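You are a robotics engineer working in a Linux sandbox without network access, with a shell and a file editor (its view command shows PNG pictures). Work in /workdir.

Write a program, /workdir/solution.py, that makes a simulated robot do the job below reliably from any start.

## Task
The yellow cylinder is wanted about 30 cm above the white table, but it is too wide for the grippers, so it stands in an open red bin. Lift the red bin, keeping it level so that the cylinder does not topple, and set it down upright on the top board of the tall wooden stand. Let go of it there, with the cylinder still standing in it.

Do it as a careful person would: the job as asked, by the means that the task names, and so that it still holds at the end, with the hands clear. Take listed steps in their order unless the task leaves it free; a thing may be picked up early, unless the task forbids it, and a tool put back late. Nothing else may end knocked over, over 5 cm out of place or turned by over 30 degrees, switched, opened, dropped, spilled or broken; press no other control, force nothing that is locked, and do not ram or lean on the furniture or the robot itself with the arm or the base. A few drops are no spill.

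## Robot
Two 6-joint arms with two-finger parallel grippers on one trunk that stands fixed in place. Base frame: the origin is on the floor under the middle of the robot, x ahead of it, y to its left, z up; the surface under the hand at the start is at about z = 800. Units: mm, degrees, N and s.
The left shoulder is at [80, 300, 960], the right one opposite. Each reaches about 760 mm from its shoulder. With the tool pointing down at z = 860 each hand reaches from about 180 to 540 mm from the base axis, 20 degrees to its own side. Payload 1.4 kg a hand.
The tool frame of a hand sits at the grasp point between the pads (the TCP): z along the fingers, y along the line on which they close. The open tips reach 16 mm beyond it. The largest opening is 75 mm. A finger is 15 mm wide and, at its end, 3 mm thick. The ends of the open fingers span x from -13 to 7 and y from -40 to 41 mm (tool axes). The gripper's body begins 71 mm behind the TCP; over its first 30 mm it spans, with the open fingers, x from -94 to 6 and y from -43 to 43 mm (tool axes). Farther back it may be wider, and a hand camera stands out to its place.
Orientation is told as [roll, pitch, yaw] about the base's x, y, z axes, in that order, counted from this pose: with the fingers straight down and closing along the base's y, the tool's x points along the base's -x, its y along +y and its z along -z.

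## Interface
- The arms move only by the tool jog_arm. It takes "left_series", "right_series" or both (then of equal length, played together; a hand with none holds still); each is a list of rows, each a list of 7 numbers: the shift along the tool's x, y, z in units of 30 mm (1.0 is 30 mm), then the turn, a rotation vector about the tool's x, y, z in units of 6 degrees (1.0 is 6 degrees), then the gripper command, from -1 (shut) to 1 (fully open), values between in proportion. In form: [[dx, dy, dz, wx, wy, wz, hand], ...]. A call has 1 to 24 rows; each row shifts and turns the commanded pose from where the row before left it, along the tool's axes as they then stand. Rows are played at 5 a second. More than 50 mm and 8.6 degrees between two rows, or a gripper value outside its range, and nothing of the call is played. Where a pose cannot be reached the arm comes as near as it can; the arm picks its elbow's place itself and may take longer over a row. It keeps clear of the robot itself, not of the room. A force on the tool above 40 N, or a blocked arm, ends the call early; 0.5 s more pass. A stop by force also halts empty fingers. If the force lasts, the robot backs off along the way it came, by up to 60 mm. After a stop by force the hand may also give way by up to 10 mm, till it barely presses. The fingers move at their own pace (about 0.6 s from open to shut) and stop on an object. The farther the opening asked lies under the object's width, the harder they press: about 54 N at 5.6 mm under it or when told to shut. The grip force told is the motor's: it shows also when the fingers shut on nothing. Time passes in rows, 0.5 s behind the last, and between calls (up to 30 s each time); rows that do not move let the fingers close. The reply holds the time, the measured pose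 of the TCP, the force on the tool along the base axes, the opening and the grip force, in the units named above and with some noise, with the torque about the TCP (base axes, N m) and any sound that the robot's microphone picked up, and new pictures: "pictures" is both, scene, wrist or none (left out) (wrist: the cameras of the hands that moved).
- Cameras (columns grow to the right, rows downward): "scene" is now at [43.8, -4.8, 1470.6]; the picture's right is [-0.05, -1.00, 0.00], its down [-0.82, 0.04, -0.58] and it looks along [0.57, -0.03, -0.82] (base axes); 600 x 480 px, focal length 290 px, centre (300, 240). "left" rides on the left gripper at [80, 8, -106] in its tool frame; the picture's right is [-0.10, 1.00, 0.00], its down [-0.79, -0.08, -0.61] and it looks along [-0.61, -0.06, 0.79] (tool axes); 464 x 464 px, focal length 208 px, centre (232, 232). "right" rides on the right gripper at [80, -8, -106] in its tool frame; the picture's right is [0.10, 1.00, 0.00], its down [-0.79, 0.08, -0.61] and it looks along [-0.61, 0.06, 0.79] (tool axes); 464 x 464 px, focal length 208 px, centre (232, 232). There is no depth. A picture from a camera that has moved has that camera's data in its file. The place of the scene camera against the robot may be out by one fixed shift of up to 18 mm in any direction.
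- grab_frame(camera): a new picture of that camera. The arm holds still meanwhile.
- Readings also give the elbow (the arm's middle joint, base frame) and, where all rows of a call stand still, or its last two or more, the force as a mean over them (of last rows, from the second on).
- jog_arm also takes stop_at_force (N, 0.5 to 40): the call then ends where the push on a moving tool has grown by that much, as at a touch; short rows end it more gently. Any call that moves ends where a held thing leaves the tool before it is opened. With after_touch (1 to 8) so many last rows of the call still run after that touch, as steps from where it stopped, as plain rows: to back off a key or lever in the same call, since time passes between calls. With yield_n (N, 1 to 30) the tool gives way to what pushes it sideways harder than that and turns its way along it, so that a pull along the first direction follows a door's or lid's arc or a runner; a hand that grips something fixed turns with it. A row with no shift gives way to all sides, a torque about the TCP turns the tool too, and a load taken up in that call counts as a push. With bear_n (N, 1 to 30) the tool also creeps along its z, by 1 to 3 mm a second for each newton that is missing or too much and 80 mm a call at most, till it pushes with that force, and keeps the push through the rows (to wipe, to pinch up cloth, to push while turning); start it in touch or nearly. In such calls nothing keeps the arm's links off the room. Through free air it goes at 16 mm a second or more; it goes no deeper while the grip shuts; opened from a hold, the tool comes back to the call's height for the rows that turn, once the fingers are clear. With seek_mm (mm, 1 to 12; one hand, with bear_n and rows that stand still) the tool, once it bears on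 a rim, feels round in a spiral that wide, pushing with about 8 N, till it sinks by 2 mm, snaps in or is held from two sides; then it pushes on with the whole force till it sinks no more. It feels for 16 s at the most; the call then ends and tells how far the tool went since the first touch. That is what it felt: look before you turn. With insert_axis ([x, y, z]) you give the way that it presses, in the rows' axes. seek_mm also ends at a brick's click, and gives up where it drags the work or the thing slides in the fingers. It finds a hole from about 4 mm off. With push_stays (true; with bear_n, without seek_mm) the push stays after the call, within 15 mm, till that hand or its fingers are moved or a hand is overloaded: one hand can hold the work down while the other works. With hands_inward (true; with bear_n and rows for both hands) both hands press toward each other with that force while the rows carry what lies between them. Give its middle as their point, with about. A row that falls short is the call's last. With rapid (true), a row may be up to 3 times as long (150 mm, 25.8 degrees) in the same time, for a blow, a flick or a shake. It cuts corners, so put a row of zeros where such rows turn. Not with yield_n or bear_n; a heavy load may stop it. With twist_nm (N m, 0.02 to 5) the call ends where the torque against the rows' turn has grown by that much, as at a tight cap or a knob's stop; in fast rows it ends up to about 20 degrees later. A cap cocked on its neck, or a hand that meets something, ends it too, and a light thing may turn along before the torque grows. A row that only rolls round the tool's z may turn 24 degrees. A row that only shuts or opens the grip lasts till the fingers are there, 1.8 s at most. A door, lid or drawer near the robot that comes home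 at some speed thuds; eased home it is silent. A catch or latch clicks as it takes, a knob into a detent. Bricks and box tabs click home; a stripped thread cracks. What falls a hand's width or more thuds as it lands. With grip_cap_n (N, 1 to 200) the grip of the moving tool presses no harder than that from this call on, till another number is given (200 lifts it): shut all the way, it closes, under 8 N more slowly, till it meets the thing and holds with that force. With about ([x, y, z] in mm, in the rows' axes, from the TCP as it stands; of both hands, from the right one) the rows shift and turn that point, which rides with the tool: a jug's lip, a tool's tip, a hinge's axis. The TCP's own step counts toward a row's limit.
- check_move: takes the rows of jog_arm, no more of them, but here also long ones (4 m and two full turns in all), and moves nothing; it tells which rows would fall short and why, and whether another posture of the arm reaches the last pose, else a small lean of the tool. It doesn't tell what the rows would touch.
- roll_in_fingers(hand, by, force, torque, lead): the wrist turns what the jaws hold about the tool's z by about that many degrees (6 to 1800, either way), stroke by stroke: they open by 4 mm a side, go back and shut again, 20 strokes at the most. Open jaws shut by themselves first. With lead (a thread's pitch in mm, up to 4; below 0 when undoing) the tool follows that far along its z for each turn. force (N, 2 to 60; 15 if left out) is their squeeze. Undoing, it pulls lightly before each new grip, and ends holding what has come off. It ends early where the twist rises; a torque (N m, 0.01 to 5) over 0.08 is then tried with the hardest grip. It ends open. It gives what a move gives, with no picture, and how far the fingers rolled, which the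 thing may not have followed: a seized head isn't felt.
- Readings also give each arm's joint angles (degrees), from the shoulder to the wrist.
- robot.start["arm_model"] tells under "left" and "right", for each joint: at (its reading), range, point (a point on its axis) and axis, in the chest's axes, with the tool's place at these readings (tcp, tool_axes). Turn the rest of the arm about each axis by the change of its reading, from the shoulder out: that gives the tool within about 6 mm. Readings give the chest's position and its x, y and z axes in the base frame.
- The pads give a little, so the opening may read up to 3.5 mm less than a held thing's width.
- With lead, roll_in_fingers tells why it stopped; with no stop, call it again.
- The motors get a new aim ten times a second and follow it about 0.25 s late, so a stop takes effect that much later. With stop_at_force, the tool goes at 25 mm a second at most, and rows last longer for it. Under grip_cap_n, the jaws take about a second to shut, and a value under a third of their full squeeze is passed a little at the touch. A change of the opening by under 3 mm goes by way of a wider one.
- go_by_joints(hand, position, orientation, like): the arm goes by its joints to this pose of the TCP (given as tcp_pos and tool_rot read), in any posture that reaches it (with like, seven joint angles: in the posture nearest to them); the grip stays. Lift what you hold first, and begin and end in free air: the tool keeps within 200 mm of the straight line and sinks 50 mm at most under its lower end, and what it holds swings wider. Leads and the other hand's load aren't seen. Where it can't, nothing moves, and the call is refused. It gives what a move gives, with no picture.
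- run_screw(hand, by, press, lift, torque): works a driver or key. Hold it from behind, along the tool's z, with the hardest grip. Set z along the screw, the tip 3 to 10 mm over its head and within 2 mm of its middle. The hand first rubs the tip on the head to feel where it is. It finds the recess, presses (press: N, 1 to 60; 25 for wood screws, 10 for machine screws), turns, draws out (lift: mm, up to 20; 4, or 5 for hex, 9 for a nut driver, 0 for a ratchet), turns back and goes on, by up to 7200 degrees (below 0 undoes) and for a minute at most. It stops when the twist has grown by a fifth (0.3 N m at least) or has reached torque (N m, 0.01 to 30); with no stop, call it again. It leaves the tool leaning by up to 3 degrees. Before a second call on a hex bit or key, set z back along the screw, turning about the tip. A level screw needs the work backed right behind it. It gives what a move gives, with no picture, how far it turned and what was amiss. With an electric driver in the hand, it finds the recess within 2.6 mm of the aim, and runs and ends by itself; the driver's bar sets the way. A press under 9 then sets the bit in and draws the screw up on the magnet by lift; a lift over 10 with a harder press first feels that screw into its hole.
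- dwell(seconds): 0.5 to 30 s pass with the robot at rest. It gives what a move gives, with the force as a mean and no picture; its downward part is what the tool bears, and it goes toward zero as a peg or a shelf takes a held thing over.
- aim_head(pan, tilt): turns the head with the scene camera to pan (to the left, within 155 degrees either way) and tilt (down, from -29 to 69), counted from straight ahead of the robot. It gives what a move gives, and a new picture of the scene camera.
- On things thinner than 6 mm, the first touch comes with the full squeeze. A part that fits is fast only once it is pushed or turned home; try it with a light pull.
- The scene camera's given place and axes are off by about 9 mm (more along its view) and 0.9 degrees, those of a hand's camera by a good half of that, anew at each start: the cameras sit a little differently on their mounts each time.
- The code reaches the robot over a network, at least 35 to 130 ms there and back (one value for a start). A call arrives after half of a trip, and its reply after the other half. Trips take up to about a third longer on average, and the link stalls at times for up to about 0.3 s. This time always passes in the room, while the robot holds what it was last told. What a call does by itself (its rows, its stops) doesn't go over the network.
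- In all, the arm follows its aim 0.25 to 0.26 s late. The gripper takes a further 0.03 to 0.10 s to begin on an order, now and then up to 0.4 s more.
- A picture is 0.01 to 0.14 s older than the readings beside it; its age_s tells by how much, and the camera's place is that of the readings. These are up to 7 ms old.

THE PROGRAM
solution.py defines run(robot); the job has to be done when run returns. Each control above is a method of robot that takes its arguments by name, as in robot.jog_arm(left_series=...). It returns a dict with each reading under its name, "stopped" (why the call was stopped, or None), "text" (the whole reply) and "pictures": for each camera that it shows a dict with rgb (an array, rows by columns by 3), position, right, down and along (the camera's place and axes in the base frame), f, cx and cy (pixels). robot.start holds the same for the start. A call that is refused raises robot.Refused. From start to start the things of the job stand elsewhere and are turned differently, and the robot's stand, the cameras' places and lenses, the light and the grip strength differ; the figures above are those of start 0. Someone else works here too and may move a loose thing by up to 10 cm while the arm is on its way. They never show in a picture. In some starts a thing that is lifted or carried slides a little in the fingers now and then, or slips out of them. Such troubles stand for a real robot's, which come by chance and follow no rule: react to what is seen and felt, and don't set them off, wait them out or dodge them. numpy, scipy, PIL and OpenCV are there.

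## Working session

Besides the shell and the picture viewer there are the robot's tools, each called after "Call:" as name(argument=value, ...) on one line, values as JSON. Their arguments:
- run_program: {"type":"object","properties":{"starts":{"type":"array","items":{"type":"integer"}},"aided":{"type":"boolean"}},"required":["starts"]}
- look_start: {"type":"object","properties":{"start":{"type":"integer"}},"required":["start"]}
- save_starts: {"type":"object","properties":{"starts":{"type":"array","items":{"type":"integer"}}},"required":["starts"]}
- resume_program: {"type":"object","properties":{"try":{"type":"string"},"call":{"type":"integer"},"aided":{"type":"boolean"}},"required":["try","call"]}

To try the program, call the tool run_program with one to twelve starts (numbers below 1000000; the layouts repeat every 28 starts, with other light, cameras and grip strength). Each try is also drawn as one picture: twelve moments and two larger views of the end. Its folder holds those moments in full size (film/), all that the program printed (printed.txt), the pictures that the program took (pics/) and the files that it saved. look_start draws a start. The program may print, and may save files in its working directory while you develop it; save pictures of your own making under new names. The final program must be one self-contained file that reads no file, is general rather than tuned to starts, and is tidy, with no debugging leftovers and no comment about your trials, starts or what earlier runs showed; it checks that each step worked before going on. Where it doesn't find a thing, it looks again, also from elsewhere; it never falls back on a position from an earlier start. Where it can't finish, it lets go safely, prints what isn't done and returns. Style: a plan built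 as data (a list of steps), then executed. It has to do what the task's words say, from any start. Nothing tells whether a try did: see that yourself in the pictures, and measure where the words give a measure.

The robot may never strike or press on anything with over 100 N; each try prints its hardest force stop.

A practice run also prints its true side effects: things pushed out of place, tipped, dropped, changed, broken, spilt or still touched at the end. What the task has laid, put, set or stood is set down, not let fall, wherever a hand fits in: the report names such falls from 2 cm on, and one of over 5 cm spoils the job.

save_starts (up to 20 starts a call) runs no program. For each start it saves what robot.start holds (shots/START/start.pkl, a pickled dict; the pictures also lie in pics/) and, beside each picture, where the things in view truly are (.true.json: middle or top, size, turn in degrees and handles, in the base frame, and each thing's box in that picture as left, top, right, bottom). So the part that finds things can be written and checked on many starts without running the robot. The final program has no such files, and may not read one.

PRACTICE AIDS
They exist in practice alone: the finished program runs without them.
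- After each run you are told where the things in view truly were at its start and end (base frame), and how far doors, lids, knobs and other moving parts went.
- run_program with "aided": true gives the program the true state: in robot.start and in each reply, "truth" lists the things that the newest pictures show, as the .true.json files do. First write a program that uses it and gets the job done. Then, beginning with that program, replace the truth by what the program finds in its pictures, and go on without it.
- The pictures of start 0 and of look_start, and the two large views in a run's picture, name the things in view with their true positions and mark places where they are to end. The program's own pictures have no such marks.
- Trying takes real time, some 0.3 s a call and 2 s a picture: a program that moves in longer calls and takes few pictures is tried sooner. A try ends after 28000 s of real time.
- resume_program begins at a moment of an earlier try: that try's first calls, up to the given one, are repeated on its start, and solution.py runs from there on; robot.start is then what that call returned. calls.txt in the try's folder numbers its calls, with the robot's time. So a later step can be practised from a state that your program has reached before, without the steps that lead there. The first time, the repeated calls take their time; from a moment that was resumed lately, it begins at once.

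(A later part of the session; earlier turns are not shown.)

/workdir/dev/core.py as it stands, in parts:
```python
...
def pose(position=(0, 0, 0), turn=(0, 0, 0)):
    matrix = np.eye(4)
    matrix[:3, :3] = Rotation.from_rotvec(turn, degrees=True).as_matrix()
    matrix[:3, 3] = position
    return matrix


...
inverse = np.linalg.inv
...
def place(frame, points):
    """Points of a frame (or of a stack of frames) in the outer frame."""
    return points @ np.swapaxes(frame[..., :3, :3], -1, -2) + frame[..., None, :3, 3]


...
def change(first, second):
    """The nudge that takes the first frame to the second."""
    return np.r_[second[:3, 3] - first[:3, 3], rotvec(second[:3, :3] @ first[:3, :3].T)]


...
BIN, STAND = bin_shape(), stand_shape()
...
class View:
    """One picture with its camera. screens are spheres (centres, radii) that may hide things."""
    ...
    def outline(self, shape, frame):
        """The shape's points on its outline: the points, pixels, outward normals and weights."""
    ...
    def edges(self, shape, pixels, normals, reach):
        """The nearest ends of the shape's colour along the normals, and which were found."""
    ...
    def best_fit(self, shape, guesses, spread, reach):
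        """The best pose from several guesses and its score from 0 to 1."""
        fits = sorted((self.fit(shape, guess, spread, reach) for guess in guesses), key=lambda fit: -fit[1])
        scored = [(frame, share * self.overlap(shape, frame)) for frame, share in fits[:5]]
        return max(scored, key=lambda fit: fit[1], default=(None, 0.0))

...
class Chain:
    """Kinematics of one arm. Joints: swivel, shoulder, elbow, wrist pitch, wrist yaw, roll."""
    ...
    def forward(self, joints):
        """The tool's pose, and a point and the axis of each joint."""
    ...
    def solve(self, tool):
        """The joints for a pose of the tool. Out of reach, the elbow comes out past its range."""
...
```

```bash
        self.bin, score = view.best_fit(BIN, [self.bin, self.goal()], (20, 20, 10, 3, 3, 10), 16)
        if score < 0.3 or length(change(self.bin, self.goal())[:3]) > 50 or tilt_of(self.bin) > 6:
            raise StepFailed("the bin is not seen upright on the board")
        if not view.cylinder_stands(self.bin):
            raise StepFailed("the cylinder is not seen standing in the bin")


Step = namedtuple("Step", "name action")
PLAN = [
    Step("find the bin and the stand", Job.survey),
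    Step("choose a hand and a grip", Job.choose_grip),
    Step("park the free hand", Job.park_free_hand),
    Step("bring the hand before the bin", Job.approach),
    Step("put the fingers astride the wall", Job.straddle_wall),
    Step("grip the wall", Job.close_fingers),
    Step("lift the bin and level it", Job.lift_off),
    Step("carry the bin over the board", Job.carry),
    Step("set the bin down", Job.set_down),
    Step("let go", Job.let_go),
    Step("take the hand away", Job.clear_away),
    Step("check the result", Job.check_result),
]


def run(robot):
    job = Job(robot)
    for step in PLAN:
        try:
            step.action(job)
        except (StepFailed, robot.Refused) as trouble:
            print(f"Not done: {step.name}: {trouble}")
            return
    print("Done.")
E
cat > dev/wrap.py <<'E'


# ===== development logging =====
import pickle as _pk, time as _tm
np.set_printoptions(precision=1,suppress=True,linewidth=220)
def _show(T): return None if T is None else np.r_[T[:3,3],Rotation.from_matrix(T[:3,:3]).as_euler('xyz',degrees=True)]
_LOG=[]
class _Spy:
    def __init__(s,r): s._r=r; s.start=r.start; s.Refused=r.Refused; s.truth=None
    def __getattr__(s,n):
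        def f(**k):
            r=getattr(s._r,n)(**k)
            for x in r.get('truth',[]) if n=='grab_frame' else []:
                if x['name']=='parts bin': s.truth=[(y['name'][:5],y['centre'],y['yaw']+90,y['tilt'],y['foot_top_z']) for y in r['truth'] if y['name'] in('parts bin','yellow cylinder')]
            if n=='jog_arm':
                extra={a:b for a,b in r.items() if not a.startswith(('left_','right_','chest','head','pictures','text','time_s','truth','right joints','left joints')) and b}
                if extra: print('   EXTRA',r['time_s'],extra)
            return r
        return f
def _wrap(cls,name,after):
    old=getattr(cls,name)
    def new(s,*a,**k):
        out=old(s,*a,**k); after(s,out,*a,**k); return out
    setattr(cls,name,new)
def _mv(s,o,*a,**k):
    r=s.rig.reading
    print('   mv t',r['time_s'],s.side,'aim',_show(s.aim@FINGERS_DOWN),'err',change(s.aim,s.tool),'F',r[s.side+'_contact_force'],'gap',s.opening,r[s.side+'_grip_force'],'q',s.chain.solve(s.aim).round())
_wrap(Arm,'move',_mv);_wrap(Arm,'set_fingers',_mv)
_wrap(View,'best_fit',lambda s,o,shape,*a:print('     fit','scene' if s.screens else 'wrist',shape.colour,_show(o[0]),'%.2f'%o[1]))
_wrap(Job,'see_hold',lambda s,o,*a:print('   hold',_show(o@FINGERS_DOWN)))
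def _wl(s,o,*a):
    print('   LOAD bin',_show(s.bin),'drift',s.drift,'TRUE',s.rig.robot.truth)
    _LOG.append(dict(step=_STEP[0],side=s.arm.side,base=s.arm.chain.base,aim=s.arm.aim,tool=s.arm.tool,hold=s.hold,bin=s.bin,stand=s.stand,truth=s.rig.robot.truth,t=s.rig.reading['time_s']))
_wrap(Job,'watch_load',_wl)
_STEP=[None]
def _named(st):
    def f(job):
        _STEP[0]=st.name
        print('==',st.name,'t',job.rig.reading['time_s'],'cpu %.1f'%_tm.process_time()); out=st.action(job)
        if st.action is Job.choose_grip: print('   GRIP',job.grip.side,_show(job.grip.hold@FINGERS_DOWN),job.grip.turn,'%.1f'%job.grip.cost)
        return out
    return st._replace(action=f)
PLAN[:]=[_named(s) for s in PLAN]
_run=run
def run(robot):
    try: _run(_Spy(robot))
    finally: _pk.dump(_LOG,open('log.pkl','wb'))
E
cat dev/core.py dev/wrap.py > solution.py
cat > dev/t4.py <<'E'
import sys,time,pickle,json; sys.path.insert(0,'dev')
from core import *
np.set_printoptions(precision=1,suppress=True,linewidth=220)
def show(T): return np.r_[T[:3,3],Rotation.from_matrix(T[:3,:3]).as_euler('xyz',degrees=True)]
class Fake:
    def __init__(s,i): s.start=pickle.load(open(f'shots/{i}/start.pkl','rb'))
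def mv(s,poses,pace):
    rows=s.rows(poses,pace);s.aim=poses[-1];r=dict(s.rig.reading);v=show(s.aim@FINGERS_DOWN)
    r[s.side+'_tcp_pos']=v[:3];r[s.side+'_tool_rot']=v[3:];s.rig.reading=r
    c=clearance(s.chain.spheres(s.chain.solve(np.array(poses))),ARM_RADII,job.obstacles()).min(1)
    print('   ',s.side,len(rows),'clr',c[0].round(),c.min().round(),c[-1].round(),*[p[:3,3].round().astype(int) for p in poses[7::8]],end='')
Arm.move=mv
for i in map(int,sys.argv[1:]):
    t=time.time();job=Job(Fake(i))
    ok=job.note(job.rig.scene(job.rig.robot.start))
    if not ok: print(i,'not found');continue
    job.choose_grip();g=job.grip
    print(i,g.side,show(g.hold@FINGERS_DOWN)[[1,4]],g.turn,'%.1f'%g.cost,end='')
    job.park_free_hand();job.arm.travel(backed_off(on_table(job.bin)@g.hold),job.obstacles());print(' %.1fs'%(time.time()-t))
E
python dev/t4.py 0 2 3 5 8 9 10 11 12 13 14 21 26
```

```text
0 right [-73. -62.] 0.0 0.5    left 16 clr 64.0 64.0 122.0 [298 301 971] [241 366 995] [ 182  416 1011] [ 146  449 1016]    right 23 clr 41.0 19.0 19.0 [ 304 -299  964] [ 328 -206  993] [294  17 977] [318  30 947] 3.0sTraceback (most recent call last):
  File "/workdir/dev/t4.py", line 17, in <module>
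    job.choose_grip();g=job.grip
    ~~~~~~~~~~~~~~~^^
  File "/workdir/dev/core.py", line 669, in choose_grip
    raise StepFailed("no hand reaches both the bin and the stand")
core.StepFailed: no hand reaches both the bin and the stand
```

Call:
run_program(starts=[0,4], aided=true)

```text
start 0: the program ran to its end; ended at 67 s after 52 calls; force stops 0; side effects: none; picture: runs/006_start0/film.png
truly, at the start (base frame, mm): parts bin middle [450.0, 91.0, 862.0], turned -90.0 degrees; top of the tall wooden stand top [520.0, -209.0, 1100.0], turned -90.0 degrees; green octagonal prism middle [500.0, 361.0, 870.0], turned -90.0 degrees; tall wooden stand middle [520.0, -209.0, 950.0], turned -90.0 degrees; yellow cylinder middle [450.0, 91.0, 900.0], turned -90.0 degrees
truly, at the end (base frame, mm): parts bin middle [520.0, -210.0, 1162.0], turned -94.0 degrees; upper clamp knob middle [339.0, -645.0, 1109.0], turned to 0.0 degrees (shut 0.0, open 180.0); tall wooden stand middle [520.0, -209.0, 950.0], turned -90.0 degrees; yellow cylinder middle [520.0, -210.0, 1200.0], turned -94.0 degrees; green octagonal prism middle [500.0, 361.0, 870.0], turned -90.0 degrees
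truly, parts that move: upper clamp knob turns from 0 (shut) to 180 (open) degrees: 0 at the start, 0 to 0 on the way, 0 at the end
] gap 2.8 53.9 q [ 5. -4. 69. 39. -6.  9.]
     fit wrist red [ 535.7 -205.2 1140.1    2.8   -2.8   -4.1] 0.68
   hold [-51.1 -71.6  98.1   3.4 -62.9  -3.2]
     fit scene red [ 545.  -199.9 1126.4    0.7    1.4   -4.2] 0.59
   LOAD bin [ 545.  -199.9 1126.4    0.7    1.4   -4.2] drift [ -7.3   8.3 -38.1  -1.1   9.6  -0.4] TRUE [('parts', [524.0, -207.0, 1184.0], -5.0, 3, [1115.0, 1253.0]), ('yello', [526.0, -208.0, 1221.0], -5.0, 3, [1123.0, 1320.0])]
   mv t 49.3 right aim [ 472.2 -276.3 1291.    27.1  -76.2  -29.6] err [ -1.2  -2.8 -53.5  -2.4  10.8   0. ] F [0.0, -0.3, -8.6] gap 2.8 54.1 q [ 5. -5. 69. 39. -7.  8.]
     fit wrist red [ 533.2 -208.6 1142.9    1.7   -2.8   -4. ] 0.67
   hold [-52.4 -71.8  99.5   3.4 -64.2  -3.2]
     fit scene red [ 540.2 -203.5 1133.6   -0.5    0.5   -4.2] 0.56
   LOAD bin [ 540.2 -203.5 1133.6   -0.5    0.5   -4.2] drift [ -6.3   4.9 -39.5  -1.7   9.   -0.7] TRUE [('parts', [521.0, -211.0, 1189.0], -5.0, 1, [1124.0, 1254.0]), ('yello', [522.0, -211.0, 1227.0], -5.0, 1, [1130.0, 1323.0])]
== set the bin down t 49.3 cpu 10.6
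   mv t 53.0 right aim [ 474.8 -276.8 1232.4   12.5  -72.7  -14.9] err [ -5.1  -1.2 -23.3  -0.6   5.   -0.1] F [2.0, -1.1, 1.4] gap 2.8 53.9 q [ 5. -9. 83. 33. -7.  6.]
     fit wrist red [ 532.9 -207.4 1114.7    1.4   -3.7   -3.4] 0.68
   hold [-52.7 -71.7  99.9   3.1 -64.3  -3. ]
     fit scene red [ 544.5 -203.1 1104.4    0.1   -1.1   -3.7] 0.52
   LOAD bin [ 544.5 -203.1 1104.4    0.1   -1.1   -3.7] drift [ -1.4   2.  -40.2  -1.8   7.8  -0.6] TRUE [('parts', [520.0, -210.0, 1163.0], -4.0, 0, [1100.0, 1225.0]), ('yello', [520.0, -210.0, 1200.0], -4.0, 0, [1104.0, 1296.0])]
   mv t 55.5 right aim [ 469.7 -278.  1206.1    7.4  -67.9  -10.3] err [-0.6 -0.3  2.  -0.1 -0.1  0. ] F [1.2, 0.1, 2.5] gap 2.8 54.0 q [ 5. -9. 85. 36. -7.  6.]
== let go t 55.5 cpu 10.8
   mv t 58.7 right aim [ 469.7 -278.  1206.1    7.4  -67.9  -10.3] err [-0.3 -0.5  2.3 -0.  -0.2 -0. ] F [-0.3, -0.4, -0.7] gap 42.3 0.1 q [ 5. -9. 85. 36. -7.  6.]
   mv t 61.8 right aim [ 377.  -274.2 1251.4    7.4  -67.9  -10.3] err [ 2.6  0.4 -2.8 -0.3  0.3  0.3] F [-0.2, -1.5, -1.8] gap 42.3 0.0 q [  9. -20.  80.  52. -11.   7.]
== take the hand away t 61.8 cpu 10.8
   mv t 66.7 right aim [ 216.5 -373.1 1016.     0.   -15.   -25. ] err [ 1.6  0.6  2.6  0.  -1.1  0.3] F [0.1, 1.5, 2.0] gap 42.3 0.0 q [-25. -25. 115.  75.   0.   0.]
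== check the result t 66.7 cpu 12.1
     fit scene red [ 541.7 -202.9 1105.9   -0.1   -0.6   -3.4] 0.56
Done.

start 4: the program ran to its end; ended at 35 s after 23 calls; force stops 0; side effects: parts bin red is still touched; picture: runs/006_start4/film.png
truly, at the start (base frame, mm): parts bin middle [549.0, 80.0, 862.0], turned -90.0 degrees; top of the tall wooden stand top [619.0, -220.0, 1100.0], turned -90.0 degrees; green octagonal prism middle [599.0, 350.0, 870.0], turned -90.0 degrees; tall wooden stand middle [619.0, -220.0, 950.0], turned -90.0 degrees; yellow cylinder middle [549.0, 80.0, 900.0], turned -90.0 degrees
truly, at the end (base frame, mm): parts bin middle [547.0, 66.0, 871.0], turned -88.0 degrees; top of the tall wooden stand top [619.0, -220.0, 1100.0], turned -90.0 degrees; yellow cylinder middle [549.0, 68.0, 908.0], turned -88.0 degrees; tall wooden stand middle [619.0, -220.0, 950.0], turned -90.0 degrees; green octagonal prism middle [599.0, 350.0, 870.0], turned -90.0 degrees
 F [1.8, 2.7, -1.1] gap 43.0 0.1 q [ 59.  17. 129. -28. -57.  26.]
     fit wrist red [547.9  84.6 808.4   3.5  -0.   -0.5] 0.73
   hold [-157.2  -78.6  115.1   -7.4  -74.4    6.4]
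   mv t 21.1 right aim [390.7   4.8 936.3  16.7 -74.1 -16.8] err [-0.6 -1.9 -7.5 -1.2  0.3 -0.1] F [-0.1, -0.4, -3.1] gap 43.0 0.1 q [ 59.  15. 127. -25. -55.  28.]
     fit wrist red [548.7  84.7 809.8   3.5  -0.8  -0.4] 0.72
   hold [-156.4  -75.3  126.    -1.   -73.7    0.4]
   mv t 24.1 right aim [487.6   8.8 912.5  18.  -74.4 -17.5] err [-2.8 -0.6  0.2 -0.1  0.  -0. ] F [-2.4, -2.3, 1.5] gap 43.0 0.0 q [ 47.  30. 115. -34. -44.  20.]
     fit wrist red [551.6  81.1 823.6   4.5   0.1  -1.7] 0.34
   hold [-64.8 -67.6  94.7   0.4 -75.    1.1]
   mv t 25.6 right aim [492.2   2.8 917.3  16.5 -73.3 -17.5] err [-3.8  1.7 -4.1 -0.3 -0.1  0.4] F [-3.1, -1.9, -0.2] gap 43.0 0.0 q [ 46.  29. 113. -30. -44.  21.]
     fit wrist red [551.3  82.7 826.7   4.8   0.7  -1.2] 0.29
   hold [-62.4 -72.   92.1  -1.4 -74.8   1.4]
   mv t 27.1 right aim [494.6   1.1 925.1  17.  -72.5 -17.9] err [-2.8  0.  -9.5 -1.   0.6  0. ] F [1.6, 3.3, -4.5] gap 43.0 0.0 q [ 46.  28. 112. -27. -44.  22.]
     fit wrist red [554.5  79.9 818.4   3.2   1.1   0.4] 0.42
   hold [-65.  -72.9 100.2   3.3 -73.8  -5.2]
   mv t 28.5 right aim [499.6   1.  924.8  14.3 -73.  -13.3] err [-4.   1.  -8.  -0.7  0.9  0.1] F [1.2, 2.9, -1.7] gap 43.0 0.0 q [ 45.  28. 112. -28. -41.  19.]
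     fit wrist red [553.3  80.7 814.5   2.6   0.8   0.3] 0.43
   hold [-59.5 -73.6 105.    2.9 -73.4  -2.7]
== grip the wall t 28.5 cpu 5.7
   mv t 31.5 right aim [499.6   1.  924.8  14.3 -73.  -13.3] err [-2.8  1.8 -7.  -0.2  0.8  0.4] F [-0.5, 1.0, -0.3] gap 2.9 53.8 q [ 45.  28. 112. -28. -41.  19.]
     fit wrist red [552.7  73.2 815.6   3.4   0.3  -0.5] 0.36
   hold [-55.8 -64.7 106.    1.6 -72.9  -0.4]
     fit scene red [559.9  74.4 813.   -1.1  -0.4   1.7] 0.50
   LOAD bin [559.9  74.4 813.   -1.1  -0.4   1.7] drift [  2.5   2.9 -10.7  -4.8   0.    2.5] TRUE [('parts', [553.0, 77.0, 863.0], 3.0, 0, [800.0, 925.0]), ('yello', [553.0, 77.0, 900.0], 2.0, 0, [804.0, 996.0])]
== lift the bin and level it t 31.5 cpu 5.9
   mv t 34.8 right aim [508.7   5.7 989.2  40.8 -73.3 -40.2] err [-14.5 -10.6 -55.5  -8.2   7.2   1.5] F [-3.3, -3.4, -6.5] gap 2.6 53.9 q [ 45.  22. 108. -24. -41.  22.]
     fit wrist red [545.5  61.8 827.3   1.5   3.3  -0.6] 0.21
Not done: lift the bin and level it: the hand's camera does not show the bin where it should be
```

```bash
cd /workdir; cut -c1-260 runs/006_start0/printed.txt
```

```text
== find the bin and the stand t 0.0 cpu 0.3
     fit scene red [464.9 105.9 802.2   0.1  -0.    1. ] 0.52
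     fit scene wood [ 539.6 -197.5  805.2    0.2   -0.4    0.9] 0.78
     fit scene red [466.4 103.3 801.4   0.2  -0.1   1.1] 0.54
     fit scene wood [ 541.5 -200.7  805.8   -0.    -0.4    1.1] 0.78
== choose a hand and a grip t 1.9 cpu 1.7
   GRIP right [-60. -73. 100.   0. -62.   0.] -5.0 0.6
== park the free hand t 1.9 cpu 1.8
   mv t 7.6 left aim [ 146.4  449.5 1016.    -0.   -15.    60. ] err [ 0.3 -3.  -2.5 -1.   0.3 -0.6] F [0.1, -0.3, -0.9] gap 75.0 0.0 q [ 60. -25. 115.  75.   0.   0.]
== bring the hand before the bin t 7.6 cpu 2.9
   mv t 14.1 right aim [319.5  27.5 946.9   0.  -62.    1.1] err [-0.1  1.   4.8  0.9  0.3  0.1] F [1.1, -0.3, 0.6] gap 42.9 0.1 q [ 68.  12. 114.  17. -54.  47.]
     fit scene red [467.4 103.6 799.9   0.1  -0.    1.1] 0.37
     fit scene wood [ 541.1 -200.7  805.5   -0.    -0.3    1.1] 0.82
== put the fingers astride the wall t 14.1 cpu 4.7
     fit wrist red [455.6  96.6 800.8   1.3   1.2  -0.8] 0.67
   hold [-138.4  -66.4  149.6   -0.9  -62.9    2.8]
   mv t 16.3 right aim [309.4  21.1 944.4   0.8 -61.1  -1.6] err [ 0.1  0.4 -1.2  0.   0.3  0.3] F [0.8, -0.5, -0.6] gap 42.9 0.1 q [ 69.  11. 114.  22. -55.  53.]
     fit wrist red [456.6  97.5 799.8   2.    1.5  -0. ] 0.65
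   hold [-150.8  -71.1  142.1   -3.3  -62.3    2.5]
   mv t 19.2 right aim [399.3  20.1 900.4   4.  -60.8  -3.9] err [-3.6 -2.4  1.9 -0.  -0.  -0.3] F [-2.7, -2.2, 0.7] gap 42.9 0.0 q [ 56.  22. 114.  -2. -46.  37.]
     fit wrist red [460.6  93.9 802.1   1.9   1.6   0.3] 0.76
   hold [-68.  -72.5 100.9   0.1 -62.5  -1. ]
   mv t 20.4 right aim [407.3  19.7 899.3   3.9 -60.3  -2.9] err [-2.7 -1.5  1.4 -0.2 -0.  -0.2] F [-3.0, -4.5, -1.8] gap 42.9 0.1 q [ 54.  22. 114.  -3. -44.  35.]
     fit wrist red [460.2  95.4 800.4   2.    2.7  -0. ] 0.68
   hold [-60.2 -73.8 100.2  -0.6 -63.    1. ]
== grip the wall t 20.4 cpu 5.1
   mv t 23.1 right aim [407.3  19.7 899.3   3.9 -60.3  -2.9] err [-1.6  0.4  2.8  0.7 -0.2 -0.3] F [-3.1, -2.0, 0.2] gap 2.8 53.6 q [ 54.  22. 114.  -3. -44.  35.]
     fit wrist red [460.3  95.1 800.    1.8   2.9   0.5] 0.63
   hold [-60.3 -71.4 101.5   1.8 -63.4  -1.7]
     fit scene red [466.5 105.4 801.7   0.4   0.3   1.5] 0.52
   LOAD bin [466.5 105.4 801.7   0.4   0.3   1.5] drift [ 5.2 11.6  5.4 -0.7 -2.8  0.8] TRUE [('parts', [451.0, 92.0, 863.0], 0.0, 0, [800.0, 926.0]), ('yello', [451.0, 93.0, 901.0], 0.0, 0, [804.0, 997.0])]
== lift the bin and level it t 23.1 cpu 5.3
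   mv t 26.1 right aim [416.6  27.2 958.7  14.3 -63.7 -14.5] err [-14.5 -12.3 -40.5  -6.4   5.9   1.9] F [0.7, -1.4, -7.7] gap 2.8 54.4 q [ 55.  18. 109.   2. -46.  37.]
     fit wrist red [453.7  84.3 811.2  -1.2   4.7   0.1] 0.61
   hold [-60.2 -71.5 100.9   2.2 -63.2  -2.1]
     fit scene red [458.6  92.7 811.2  -2.9   2.3   1.5] 0.40
   LOAD bin [458.6  92.7 811.2  -2.9   2.3   1.5] drift [ -2.8  -0.9 -17.5  -3.4  -0.4   0.9] TRUE [('parts', [445.0, 84.0, 871.0], 0.0, 5, [799.0, 943.0]), ('yello', [447.0, 86.0, 909.0], 0.0, 5, [808.0, 1009.0])]
   mv t 28.0 right aim [419.8  35.  976.7  23.2 -64.8 -22.7] err [-16.  -15.6 -49.5  -8.9   7.    2.2] F [-0.7, -3.4, -7.8] gap 2.8 53.8 q [ 55.  16. 108.   0. -47.  37.]
     fit wrist red [457.3  90.7 822.4  -0.2   3.3   0.4] 0.65
   hold [-60.  -71.3 101.1   1.9 -63.   -2. ]
     fit scene red [463.3  97.5 821.3  -2.4   0.9   1.4] 0.41
   LOAD bin [463.3  97.5 821.3  -2.4   0.9   1.4] drift [ -6.   -8.9 -30.   -5.9   0.7   0.6] TRUE [('parts', [449.0, 88.0, 882.0], 0.0, 3, [813.0, 951.0]), ('yello', [449.0, 90.0, 920.0], 0.0, 3, [821.0, 1019.0])]
   mv t 29.6 right aim [421.3  39.1 985.8  29.9 -64.5 -28.6] err [-14.1 -15.9 -45.8  -9.5   6.4   2.1] F [1.9, 2.4, -6.1] gap 2.8 53.5 q [ 55.  16. 108.  -1. -46.  38.]
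     fit wrist red [463.8  97.8 839.5   1.8   1.7   0.5] 0.65
   hold [-60.1 -71.  101.1   2.3 -62.9  -2.3]
     fit scene red [468.6 105.7 838.2  -0.4  -0.8   1.4] 0.45
   LOAD bin [468.6 105.7 838.2  -0.4  -0.8   1.4] drift [ -4.2  -8.  -25.4  -6.2   0.1   0.5] TRUE [('parts', [453.0, 94.0, 898.0], 0.0, 1, [833.0, 963.0]), ('yello', [452.0, 94.0, 936.0], 0.0, 1, [838.0, 1033.0])]
== carry the bin over the board t 29.6 cpu 6.0
   mv t 35.1 right aim [ 419.8    7.3 1078.2   30.2  -64.2  -25.4] err [-13.2  -9.2 -48.6  -8.3   6.2   1.5] F [1.3, 1.1, -6.0] gap 2.8 53.8 q [ 51.   5. 100.  14. -40.  33.]
     fit wrist red [458.6  77.8 931.8   3.4   1.8   3.1] 0.62
   hold [-59.3 -70.9 100.4   2.6 -62.5  -2.6]
     fit scene red [462.9  87.3 929.2   1.   -0.5   3.7] 0.50
   LOAD bin [462.9  87.3 929.2   1.   -0.5   3.7] drift [ -5.8  -0.3 -27.2  -5.    0.1  -0.2] TRUE [('parts', [447.0, 74.0, 989.0], 3.0, 1, [926.0, 1053.0]), ('yello', [447.0, 73.0, 1027.0], 3.0, 1, [930.0, 1123.0])]
   mv t 37.7 right aim [ 422.2  -33.3 1175.6   27.2  -65.3  -16.8] err [ -9.2  -6.  -47.8  -8.1   6.9   1.2] F [0.2, 0.1, -10.5] gap 2.8 53.6 q [ 45.  -0.  84.  31. -30.  25.]
     fit wrist red [ 449.7   43.  1030.3    2.5    2.7    8.6] 0.63
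   hold [-53.1 -71.7  98.4   3.2 -62.3  -2.9]
     fit scene red [ 452.9   51.  1018.9   -0.7    4.5    9.3] 0.53
   LOAD bin [ 452.9   51.  1018.9   -0.7    4.5    9.3] drift [ -8.7  -0.5 -35.7  -6.2   4.6   0.5] TRUE [('parts', [441.0, 40.0, 1078.0], 8.0, 6, [1004.0, 1152.0]), ('yello', [445.0, 41.0, 1115.0], 9.0, 6, [1016.0, 1215.0])]
   mv t 40.6 right aim [ 425.8 -105.1 1279.8   32.1  -70.2  -17.3] err [ -7.7  -4.7 -42.2  -6.3   6.9   0.3] F [-3.7, -0.7, -10.5] gap 2.8 54.2 q [ 33.  -2.  64.  45. -15.  16.]
     fit wrist red [ 457.3  -20.2 1148.1    4.3   -2.8   12.4] 0.65
   hold [-53.  -71.9  97.9   3.1 -62.1  -3. ]
     fit scene red [ 460.9  -12.9 1138.4    2.2   -0.4   13. ] 0.47
   LOAD bin [ 460.9  -12.9 1138.4    2.2   -0.4   13. ] drift [-10.9   1.  -27.9  -4.    5.   -0. ] TRUE [('parts', [445.0, -26.0, 1195.0], 12.0, 2, [1128.0, 1262.0]), ('yello', [446.0, -27.0, 1233.0], 12.0, 2, [1135.0, 1331.0])]
   mv t 43.1 right aim [ 448.5 -180.7 1292.3   25.1  -70.7  -16.1] err [ -5.   -2.6 -43.4  -5.    8.9   0.3] F [2.4, 2.0, 0.2] gap 2.8 54.1 q [19. -1. 58. 50. -9. 11.]
     fit wrist red [ 487.9 -100.8 1155.6    2.9   -1.     7.1] 0.68
   hold [-52.7 -71.6  98.    3.  -61.9  -2.8]
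     fit scene red [ 495.6  -95.4 1145.1    0.4    1.4    7.4] 0.51
   LOAD bin [ 495.6  -95.4 1145.1    0.4    1.4    7.4] drift [ -7.9   2.9 -32.4  -3.8   6.6   0.1] TRUE [('parts', [477.0, -104.0, 1203.0], 7.0, 3, [1133.0, 1272.0]), ('yello', [479.0, -105.0, 1240.0], 7.0, 3, [1142.0, 1338.0])]
   mv t 45.8 right aim [ 476.3 -273.9 1284.    28.   -71.2  -30. ] err [-10.3  -2.3 -39.3  -2.7   8.9   0.2] F [-0.2, 1.1, -2.1] gap 2.8 54.1 q [ 4. -1. 63. 45. -5. 11.]
     fit wrist red [ 525.  -202.2 1155.3    3.9   -2.3   -4.2] 0.65
   hold [-49.7 -71.7  96.6   3.3 -62.1  -3.1]
     fit scene red [ 531.5 -195.4 1141.3    1.7    2.8   -4.2] 0.60
   LOAD bin [ 531.5 -195.4 1141.3    1.7    2.8   -4.2] drift [-12.5   7.7 -29.3  -1.8   9.1  -0.1] TRUE [('parts', [514.0, -204.0, 1198.0], -5.0, 4, [1125.0, 1271.0]), ('yello', [516.0, -206.0, 1235.0], -5.0, 4, [1135.0, 1335.0])]
   mv t 47.7 right aim [ 480.1 -276.5 1280.7   27.1  -74.6  -29.6] err [ -5.3  -0.8 -48.6  -1.9  10.6   0.2] F [2.3, 0.1, -1.2] gap 2.8 53.9 q [ 5. -4. 69. 39. -6.  9.]
     fit wrist red [ 535.7 -205.2 1140.1    2.8   -2.8   -4.1] 0.68
   hold [-51.1 -71.6  98.1   3.4 -62.9  -3.2]
     fit scene red [ 545.  -199.9 1126.4    0.7    1.4   -4.2] 0.59
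   LOAD bin [ 545.  -199.9 1126.4    0.7    1.4   -4.2] drift [ -7.3   8.3 -38.1  -1.1   9.6  -0.4] TRUE [('parts', [524.0, -207.0, 1184.0], -5.0, 3, [1115.0, 1253.0]), ('yello', [526.0, -208.0, 1221.0], -5.0, 3, [1123.0, 1320.0])]
   mv t 49.3 right aim [ 472.2 -276.3 1291.    27.1  -76.2  -29.6] err [ -1.2  -2.8 -53.5  -2.4  10.8   0. ] F [0.0, -0.3, -8.6] gap 2.8 54.1 q [ 5. -5. 69. 39. -7.  8.]
     fit wrist red [ 533.2 -208.6 1142.9    1.7   -2.8   -4. ] 0.67
   hold [-52.4 -71.8  99.5   3.4 -64.2  -3.2]
     fit scene red [ 540.2 -203.5 1133.6   -0.5    0.5   -4.2] 0.56
   LOAD bin [ 540.2 -203.5 1133.6   -0.5    0.5   -4.2] drift [ -6.3   4.9 -39.5  -1.7   9.   -0.7] TRUE [('parts', [521.0, -211.0, 1189.0], -5.0, 1, [1124.0, 1254.0]), ('yello', [522.0, -211.0, 1227.0], -5.0, 1, [1130.0, 1323.0])]
== set the bin down t 49.3 cpu 10.6
   mv t 53.0 right aim [ 474.8 -276.8 1232.4   12.5  -72.7  -14.9] err [ -5.1  -1.2 -23.3  -0.6   5.   -0.1] F [2.0, -1.1, 1.4] gap 2.8 53.9 q [ 5. -9. 83. 33. -7.  6.]
     fit wrist red [ 532.9 -207.4 1114.7    1.4   -3.7   -3.4] 0.68
   hold [-52.7 -71.7  99.9   3.1 -64.3  -3. ]
     fit scene red [ 544.5 -203.1 1104.4    0.1   -1.1   -3.7] 0.52
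   LOAD bin [ 544.5 -203.1 1104.4    0.1   -1.1   -3.7] drift [ -1.4   2.  -40.2  -1.8   7.8  -0.6] TRUE [('parts', [520.0, -210.0, 1163.0], -4.0, 0, [1100.0, 1225.0]), ('yello', [520.0, -210.0, 1200.0], -4.0, 0, [1104.0, 1296.0])]
   mv t 55.5 right aim [ 469.7 -278.  1206.1    7.4  -67.9  -10.3] err [-0.6 -0.3  2.  -0.1 -0.1  0. ] F [1.2, 0.1, 2.5] gap 2.8 54.0 q [ 5. -9. 85. 36. -7.  6.]
== let go t 55.5 cpu 10.8
   mv t 58.7 right aim [ 469.7 -278.  1206.1    7.4  -67.9  -10.3] err [-0.3 -0.5  2.3 -0.  -0.2 -0. ] F [-0.3, -0.4, -0.7] gap 42.3 0.1 q [ 5. -9. 85. 36. -7.  6.]
   mv t 61.8 right aim [ 377.  -274.2 1251.4    7.4  -67.9  -10.3] err [ 2.6  0.4 -2.8 -0.3  0.3  0.3] F [-0.2, -1.5, -1.8] gap 42.3 0.0 q [  9. -20.  80.  52. -11.   7.]
== take the hand away t 61.8 cpu 10.8
   mv t 66.7 right aim [ 216.5 -373.1 1016.     0.   -15.   -25. ] err [ 1.6  0.6  2.6  0.  -1.1  0.3] F [0.1, 1.5, 2.0] gap 42.3 0.0 q [-25. -25. 115.  75.   0.   0.]
== check the result t 66.7 cpu 12.1
     fit scene red [ 541.7 -202.9 1105.9   -0.1   -0.6   -3.4] 0.56
Done.
```

```bash
cd /workdir; python - <<'E'
s=open('dev/wrap.py').read()
s=s.replace("_LOG=[]\n","""_LOG=[];_TXT=[]
import builtins as _b
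def print(*a):
    t=' '.join(str(x) for x in a);_TXT.append(t)
    if not t.startswith((' ','==')): _b.print(t)
""").replace("finally: _pk.dump(_LOG,open('log.pkl','wb'))","finally: _pk.dump(_LOG,open('log.pkl','wb')); open('log.txt','w').write('\\n'.join(_TXT)+'\\n')")
open('dev/wrap.py','w').write(s)
E
cat > dev/util.py <<'E'
import sys,json,glob,pickle,time; sys.path.insert(0,'/workdir/dev')
from core import *
import core
from PIL import Image
np.set_printoptions(precision=1,suppress=True,linewidth=220)
def show(T): return np.r_[T[:3,3],Rotation.from_matrix(T[:3,:3]).as_euler('xyz',degrees=True)]
def load(f):
    p=json.load(open(f[:-4]+'.json'));p['rgb']=np.array(Image.open(f).convert('RGB')); return p
def overlay(view,shape,T,z=1,gamma=.7):
    im=cv2.resize((255*(np.clip(view.rgb,0,255)/255)**gamma).astype(np.uint8),None,fx=z,fy=z,interpolation=cv2.INTER_CUBIC)
    P,uv,n,w=view.outline(shape,T)
    for u in uv: cv2.circle(im,tuple(int(x) for x in (u+.5)*z),1,(0,0,255),-1)
    if len(uv):
        e,ok=view.edges(shape,uv,n,4)
        for u in e[ok]: cv2.circle(im,tuple(int(x) for x in (u+.5)*z),1,(0,255,0),-1)
    return im[::-1,::-1] if im.shape[0]==im.shape[1] else im
def save(ims,n,f='/workdir/pics/a.png'):
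    ims=list(ims)+[ims[0]*0]*(-len(ims)%n)
    Image.fromarray(np.vstack([np.hstack(ims[i:i+n]) for i in range(0,len(ims),n)])).save(f)
E
cat > dev/t5.py <<'E'
from util import *
ims=[]
fs=sorted(glob.glob('runs/006_start4/pics/*_right.png'))
for f in [fs[2],fs[3],fs[6],fs[8]]:
    v=View(load(f));T,s=v.best_fit(BIN,[pose([550,82,812],[3,0,0])],(10,10,10,3,3,3),40);print(show(T),s)
    ims+=[overlay(v,BIN,T)]
    ims+=[(np.dstack([v.masks['red'],v.masks['yellow'],v.masks['dark']])*255)[::-1,::-1]]
save(ims[::2]+ims[1::2],4)
L=pickle.load(open('runs/006_start0/log.pkl','rb'))
for l in L:
    c=Chain(l['base']);qa,qr=c.solve(l['aim']),c.solve(l['tool'])
    _,P,A=c.forward(qr);b=(l['tool']@inverse(l['hold']))
    print(np.cross(A,place(b,np.array([[0,0,70.]]))[0]-P)[:,2],qa-qr,change(b,l['bin']))
E
python dev/t5.py
```

```text
[547.9  84.5 809.3   3.6  -0.5  -0.4] 0.7387641069642026
[548.8  84.8 809.9   3.5  -0.8  -0.4] 0.7218059549876202
[553.1  80.6 808.3   3.6  -1.    0.5] 0.6902319276682267
[550.8  77.6 807.1   3.4  -0.4   1.5] 0.6781739149524709
[   0.  -534.3 -437.4 -222.9  -69.6   63.9] [-0.2  0.6 -0.2 -0.2  0.2 -0.8] [ 6.2 10.3  1.6 -1.4 -2.6  1.1]
[   0.  -525.8 -435.8 -209.8  -74.9   60.5] [ 0.  -2.4 -1.6 -4.2 -2.2  0.7] [ 5.   8.4  0.  -1.6 -2.4  1.5]
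[   0.  -530.6 -442.6 -214.3  -74.1   61.9] [ 0.  -3.  -1.5 -6.  -2.1  1.3] [ 6.   6.9 -1.2 -2.1 -2.4  1.1]
[   0.  -537.2 -454.5 -223.9  -70.6   64.2] [ 0.1 -2.6 -1.3 -6.1 -1.6  2.1] [ 4.8  7.9 -1.3 -2.2 -2.5  0.9]
[   0.  -522.  -489.6 -238.7  -51.6   65. ] [-0.4 -2.3 -2.2 -5.  -0.7  1.2] [ 4.4  9.5 -2.6 -2.3 -2.4  0.5]
[   0.  -498.9 -490.1 -247.3  -21.7   64.4] [-0.3 -2.1 -1.9 -5.9 -0.4  1.4] [  3.2   7.9 -11.4  -3.4   1.3   0.9]
[   0.  -460.6 -468.2 -270.1    6.1   69. ] [-0.5 -0.4 -2.9 -5.5  0.8  1.4] [ 3.7  7.3 -9.7 -2.6  1.9  0.5]
[   0.  -448.1 -442.6 -259.8   18.4   66.4] [-0.3 -1.9 -0.8 -7.1  0.6  1.6] [  7.7   5.3 -10.5  -2.7   2.1   0.3]
[   0.  -448.  -450.6 -258.8   23.5   68.3] [-0.3 -0.8 -1.2 -6.9  0.8  1.8] [  6.5   6.8 -14.   -1.8   5.3   0.1]
[   0.  -458.2 -468.1 -263.2   21.    68.2] [-0.2 -2.  -0.8 -7.7  0.3  1. ] [  9.3   5.3 -13.7  -1.8   4.3  -0.1]
[   0.  -455.8 -471.2 -267.3   18.6   68.2] [ 0.1 -2.1 -1.9 -6.8  0.3  1.4] [ 6.9  5.1 -9.2 -1.9  3.5 -0.2]
[   0.  -454.7 -492.5 -269.9   17.8   68.4] [ 0.  -0.6 -0.7 -3.7  0.2  0.1] [ 11.6   4.3 -10.3  -1.2   2.7  -0.4]
```

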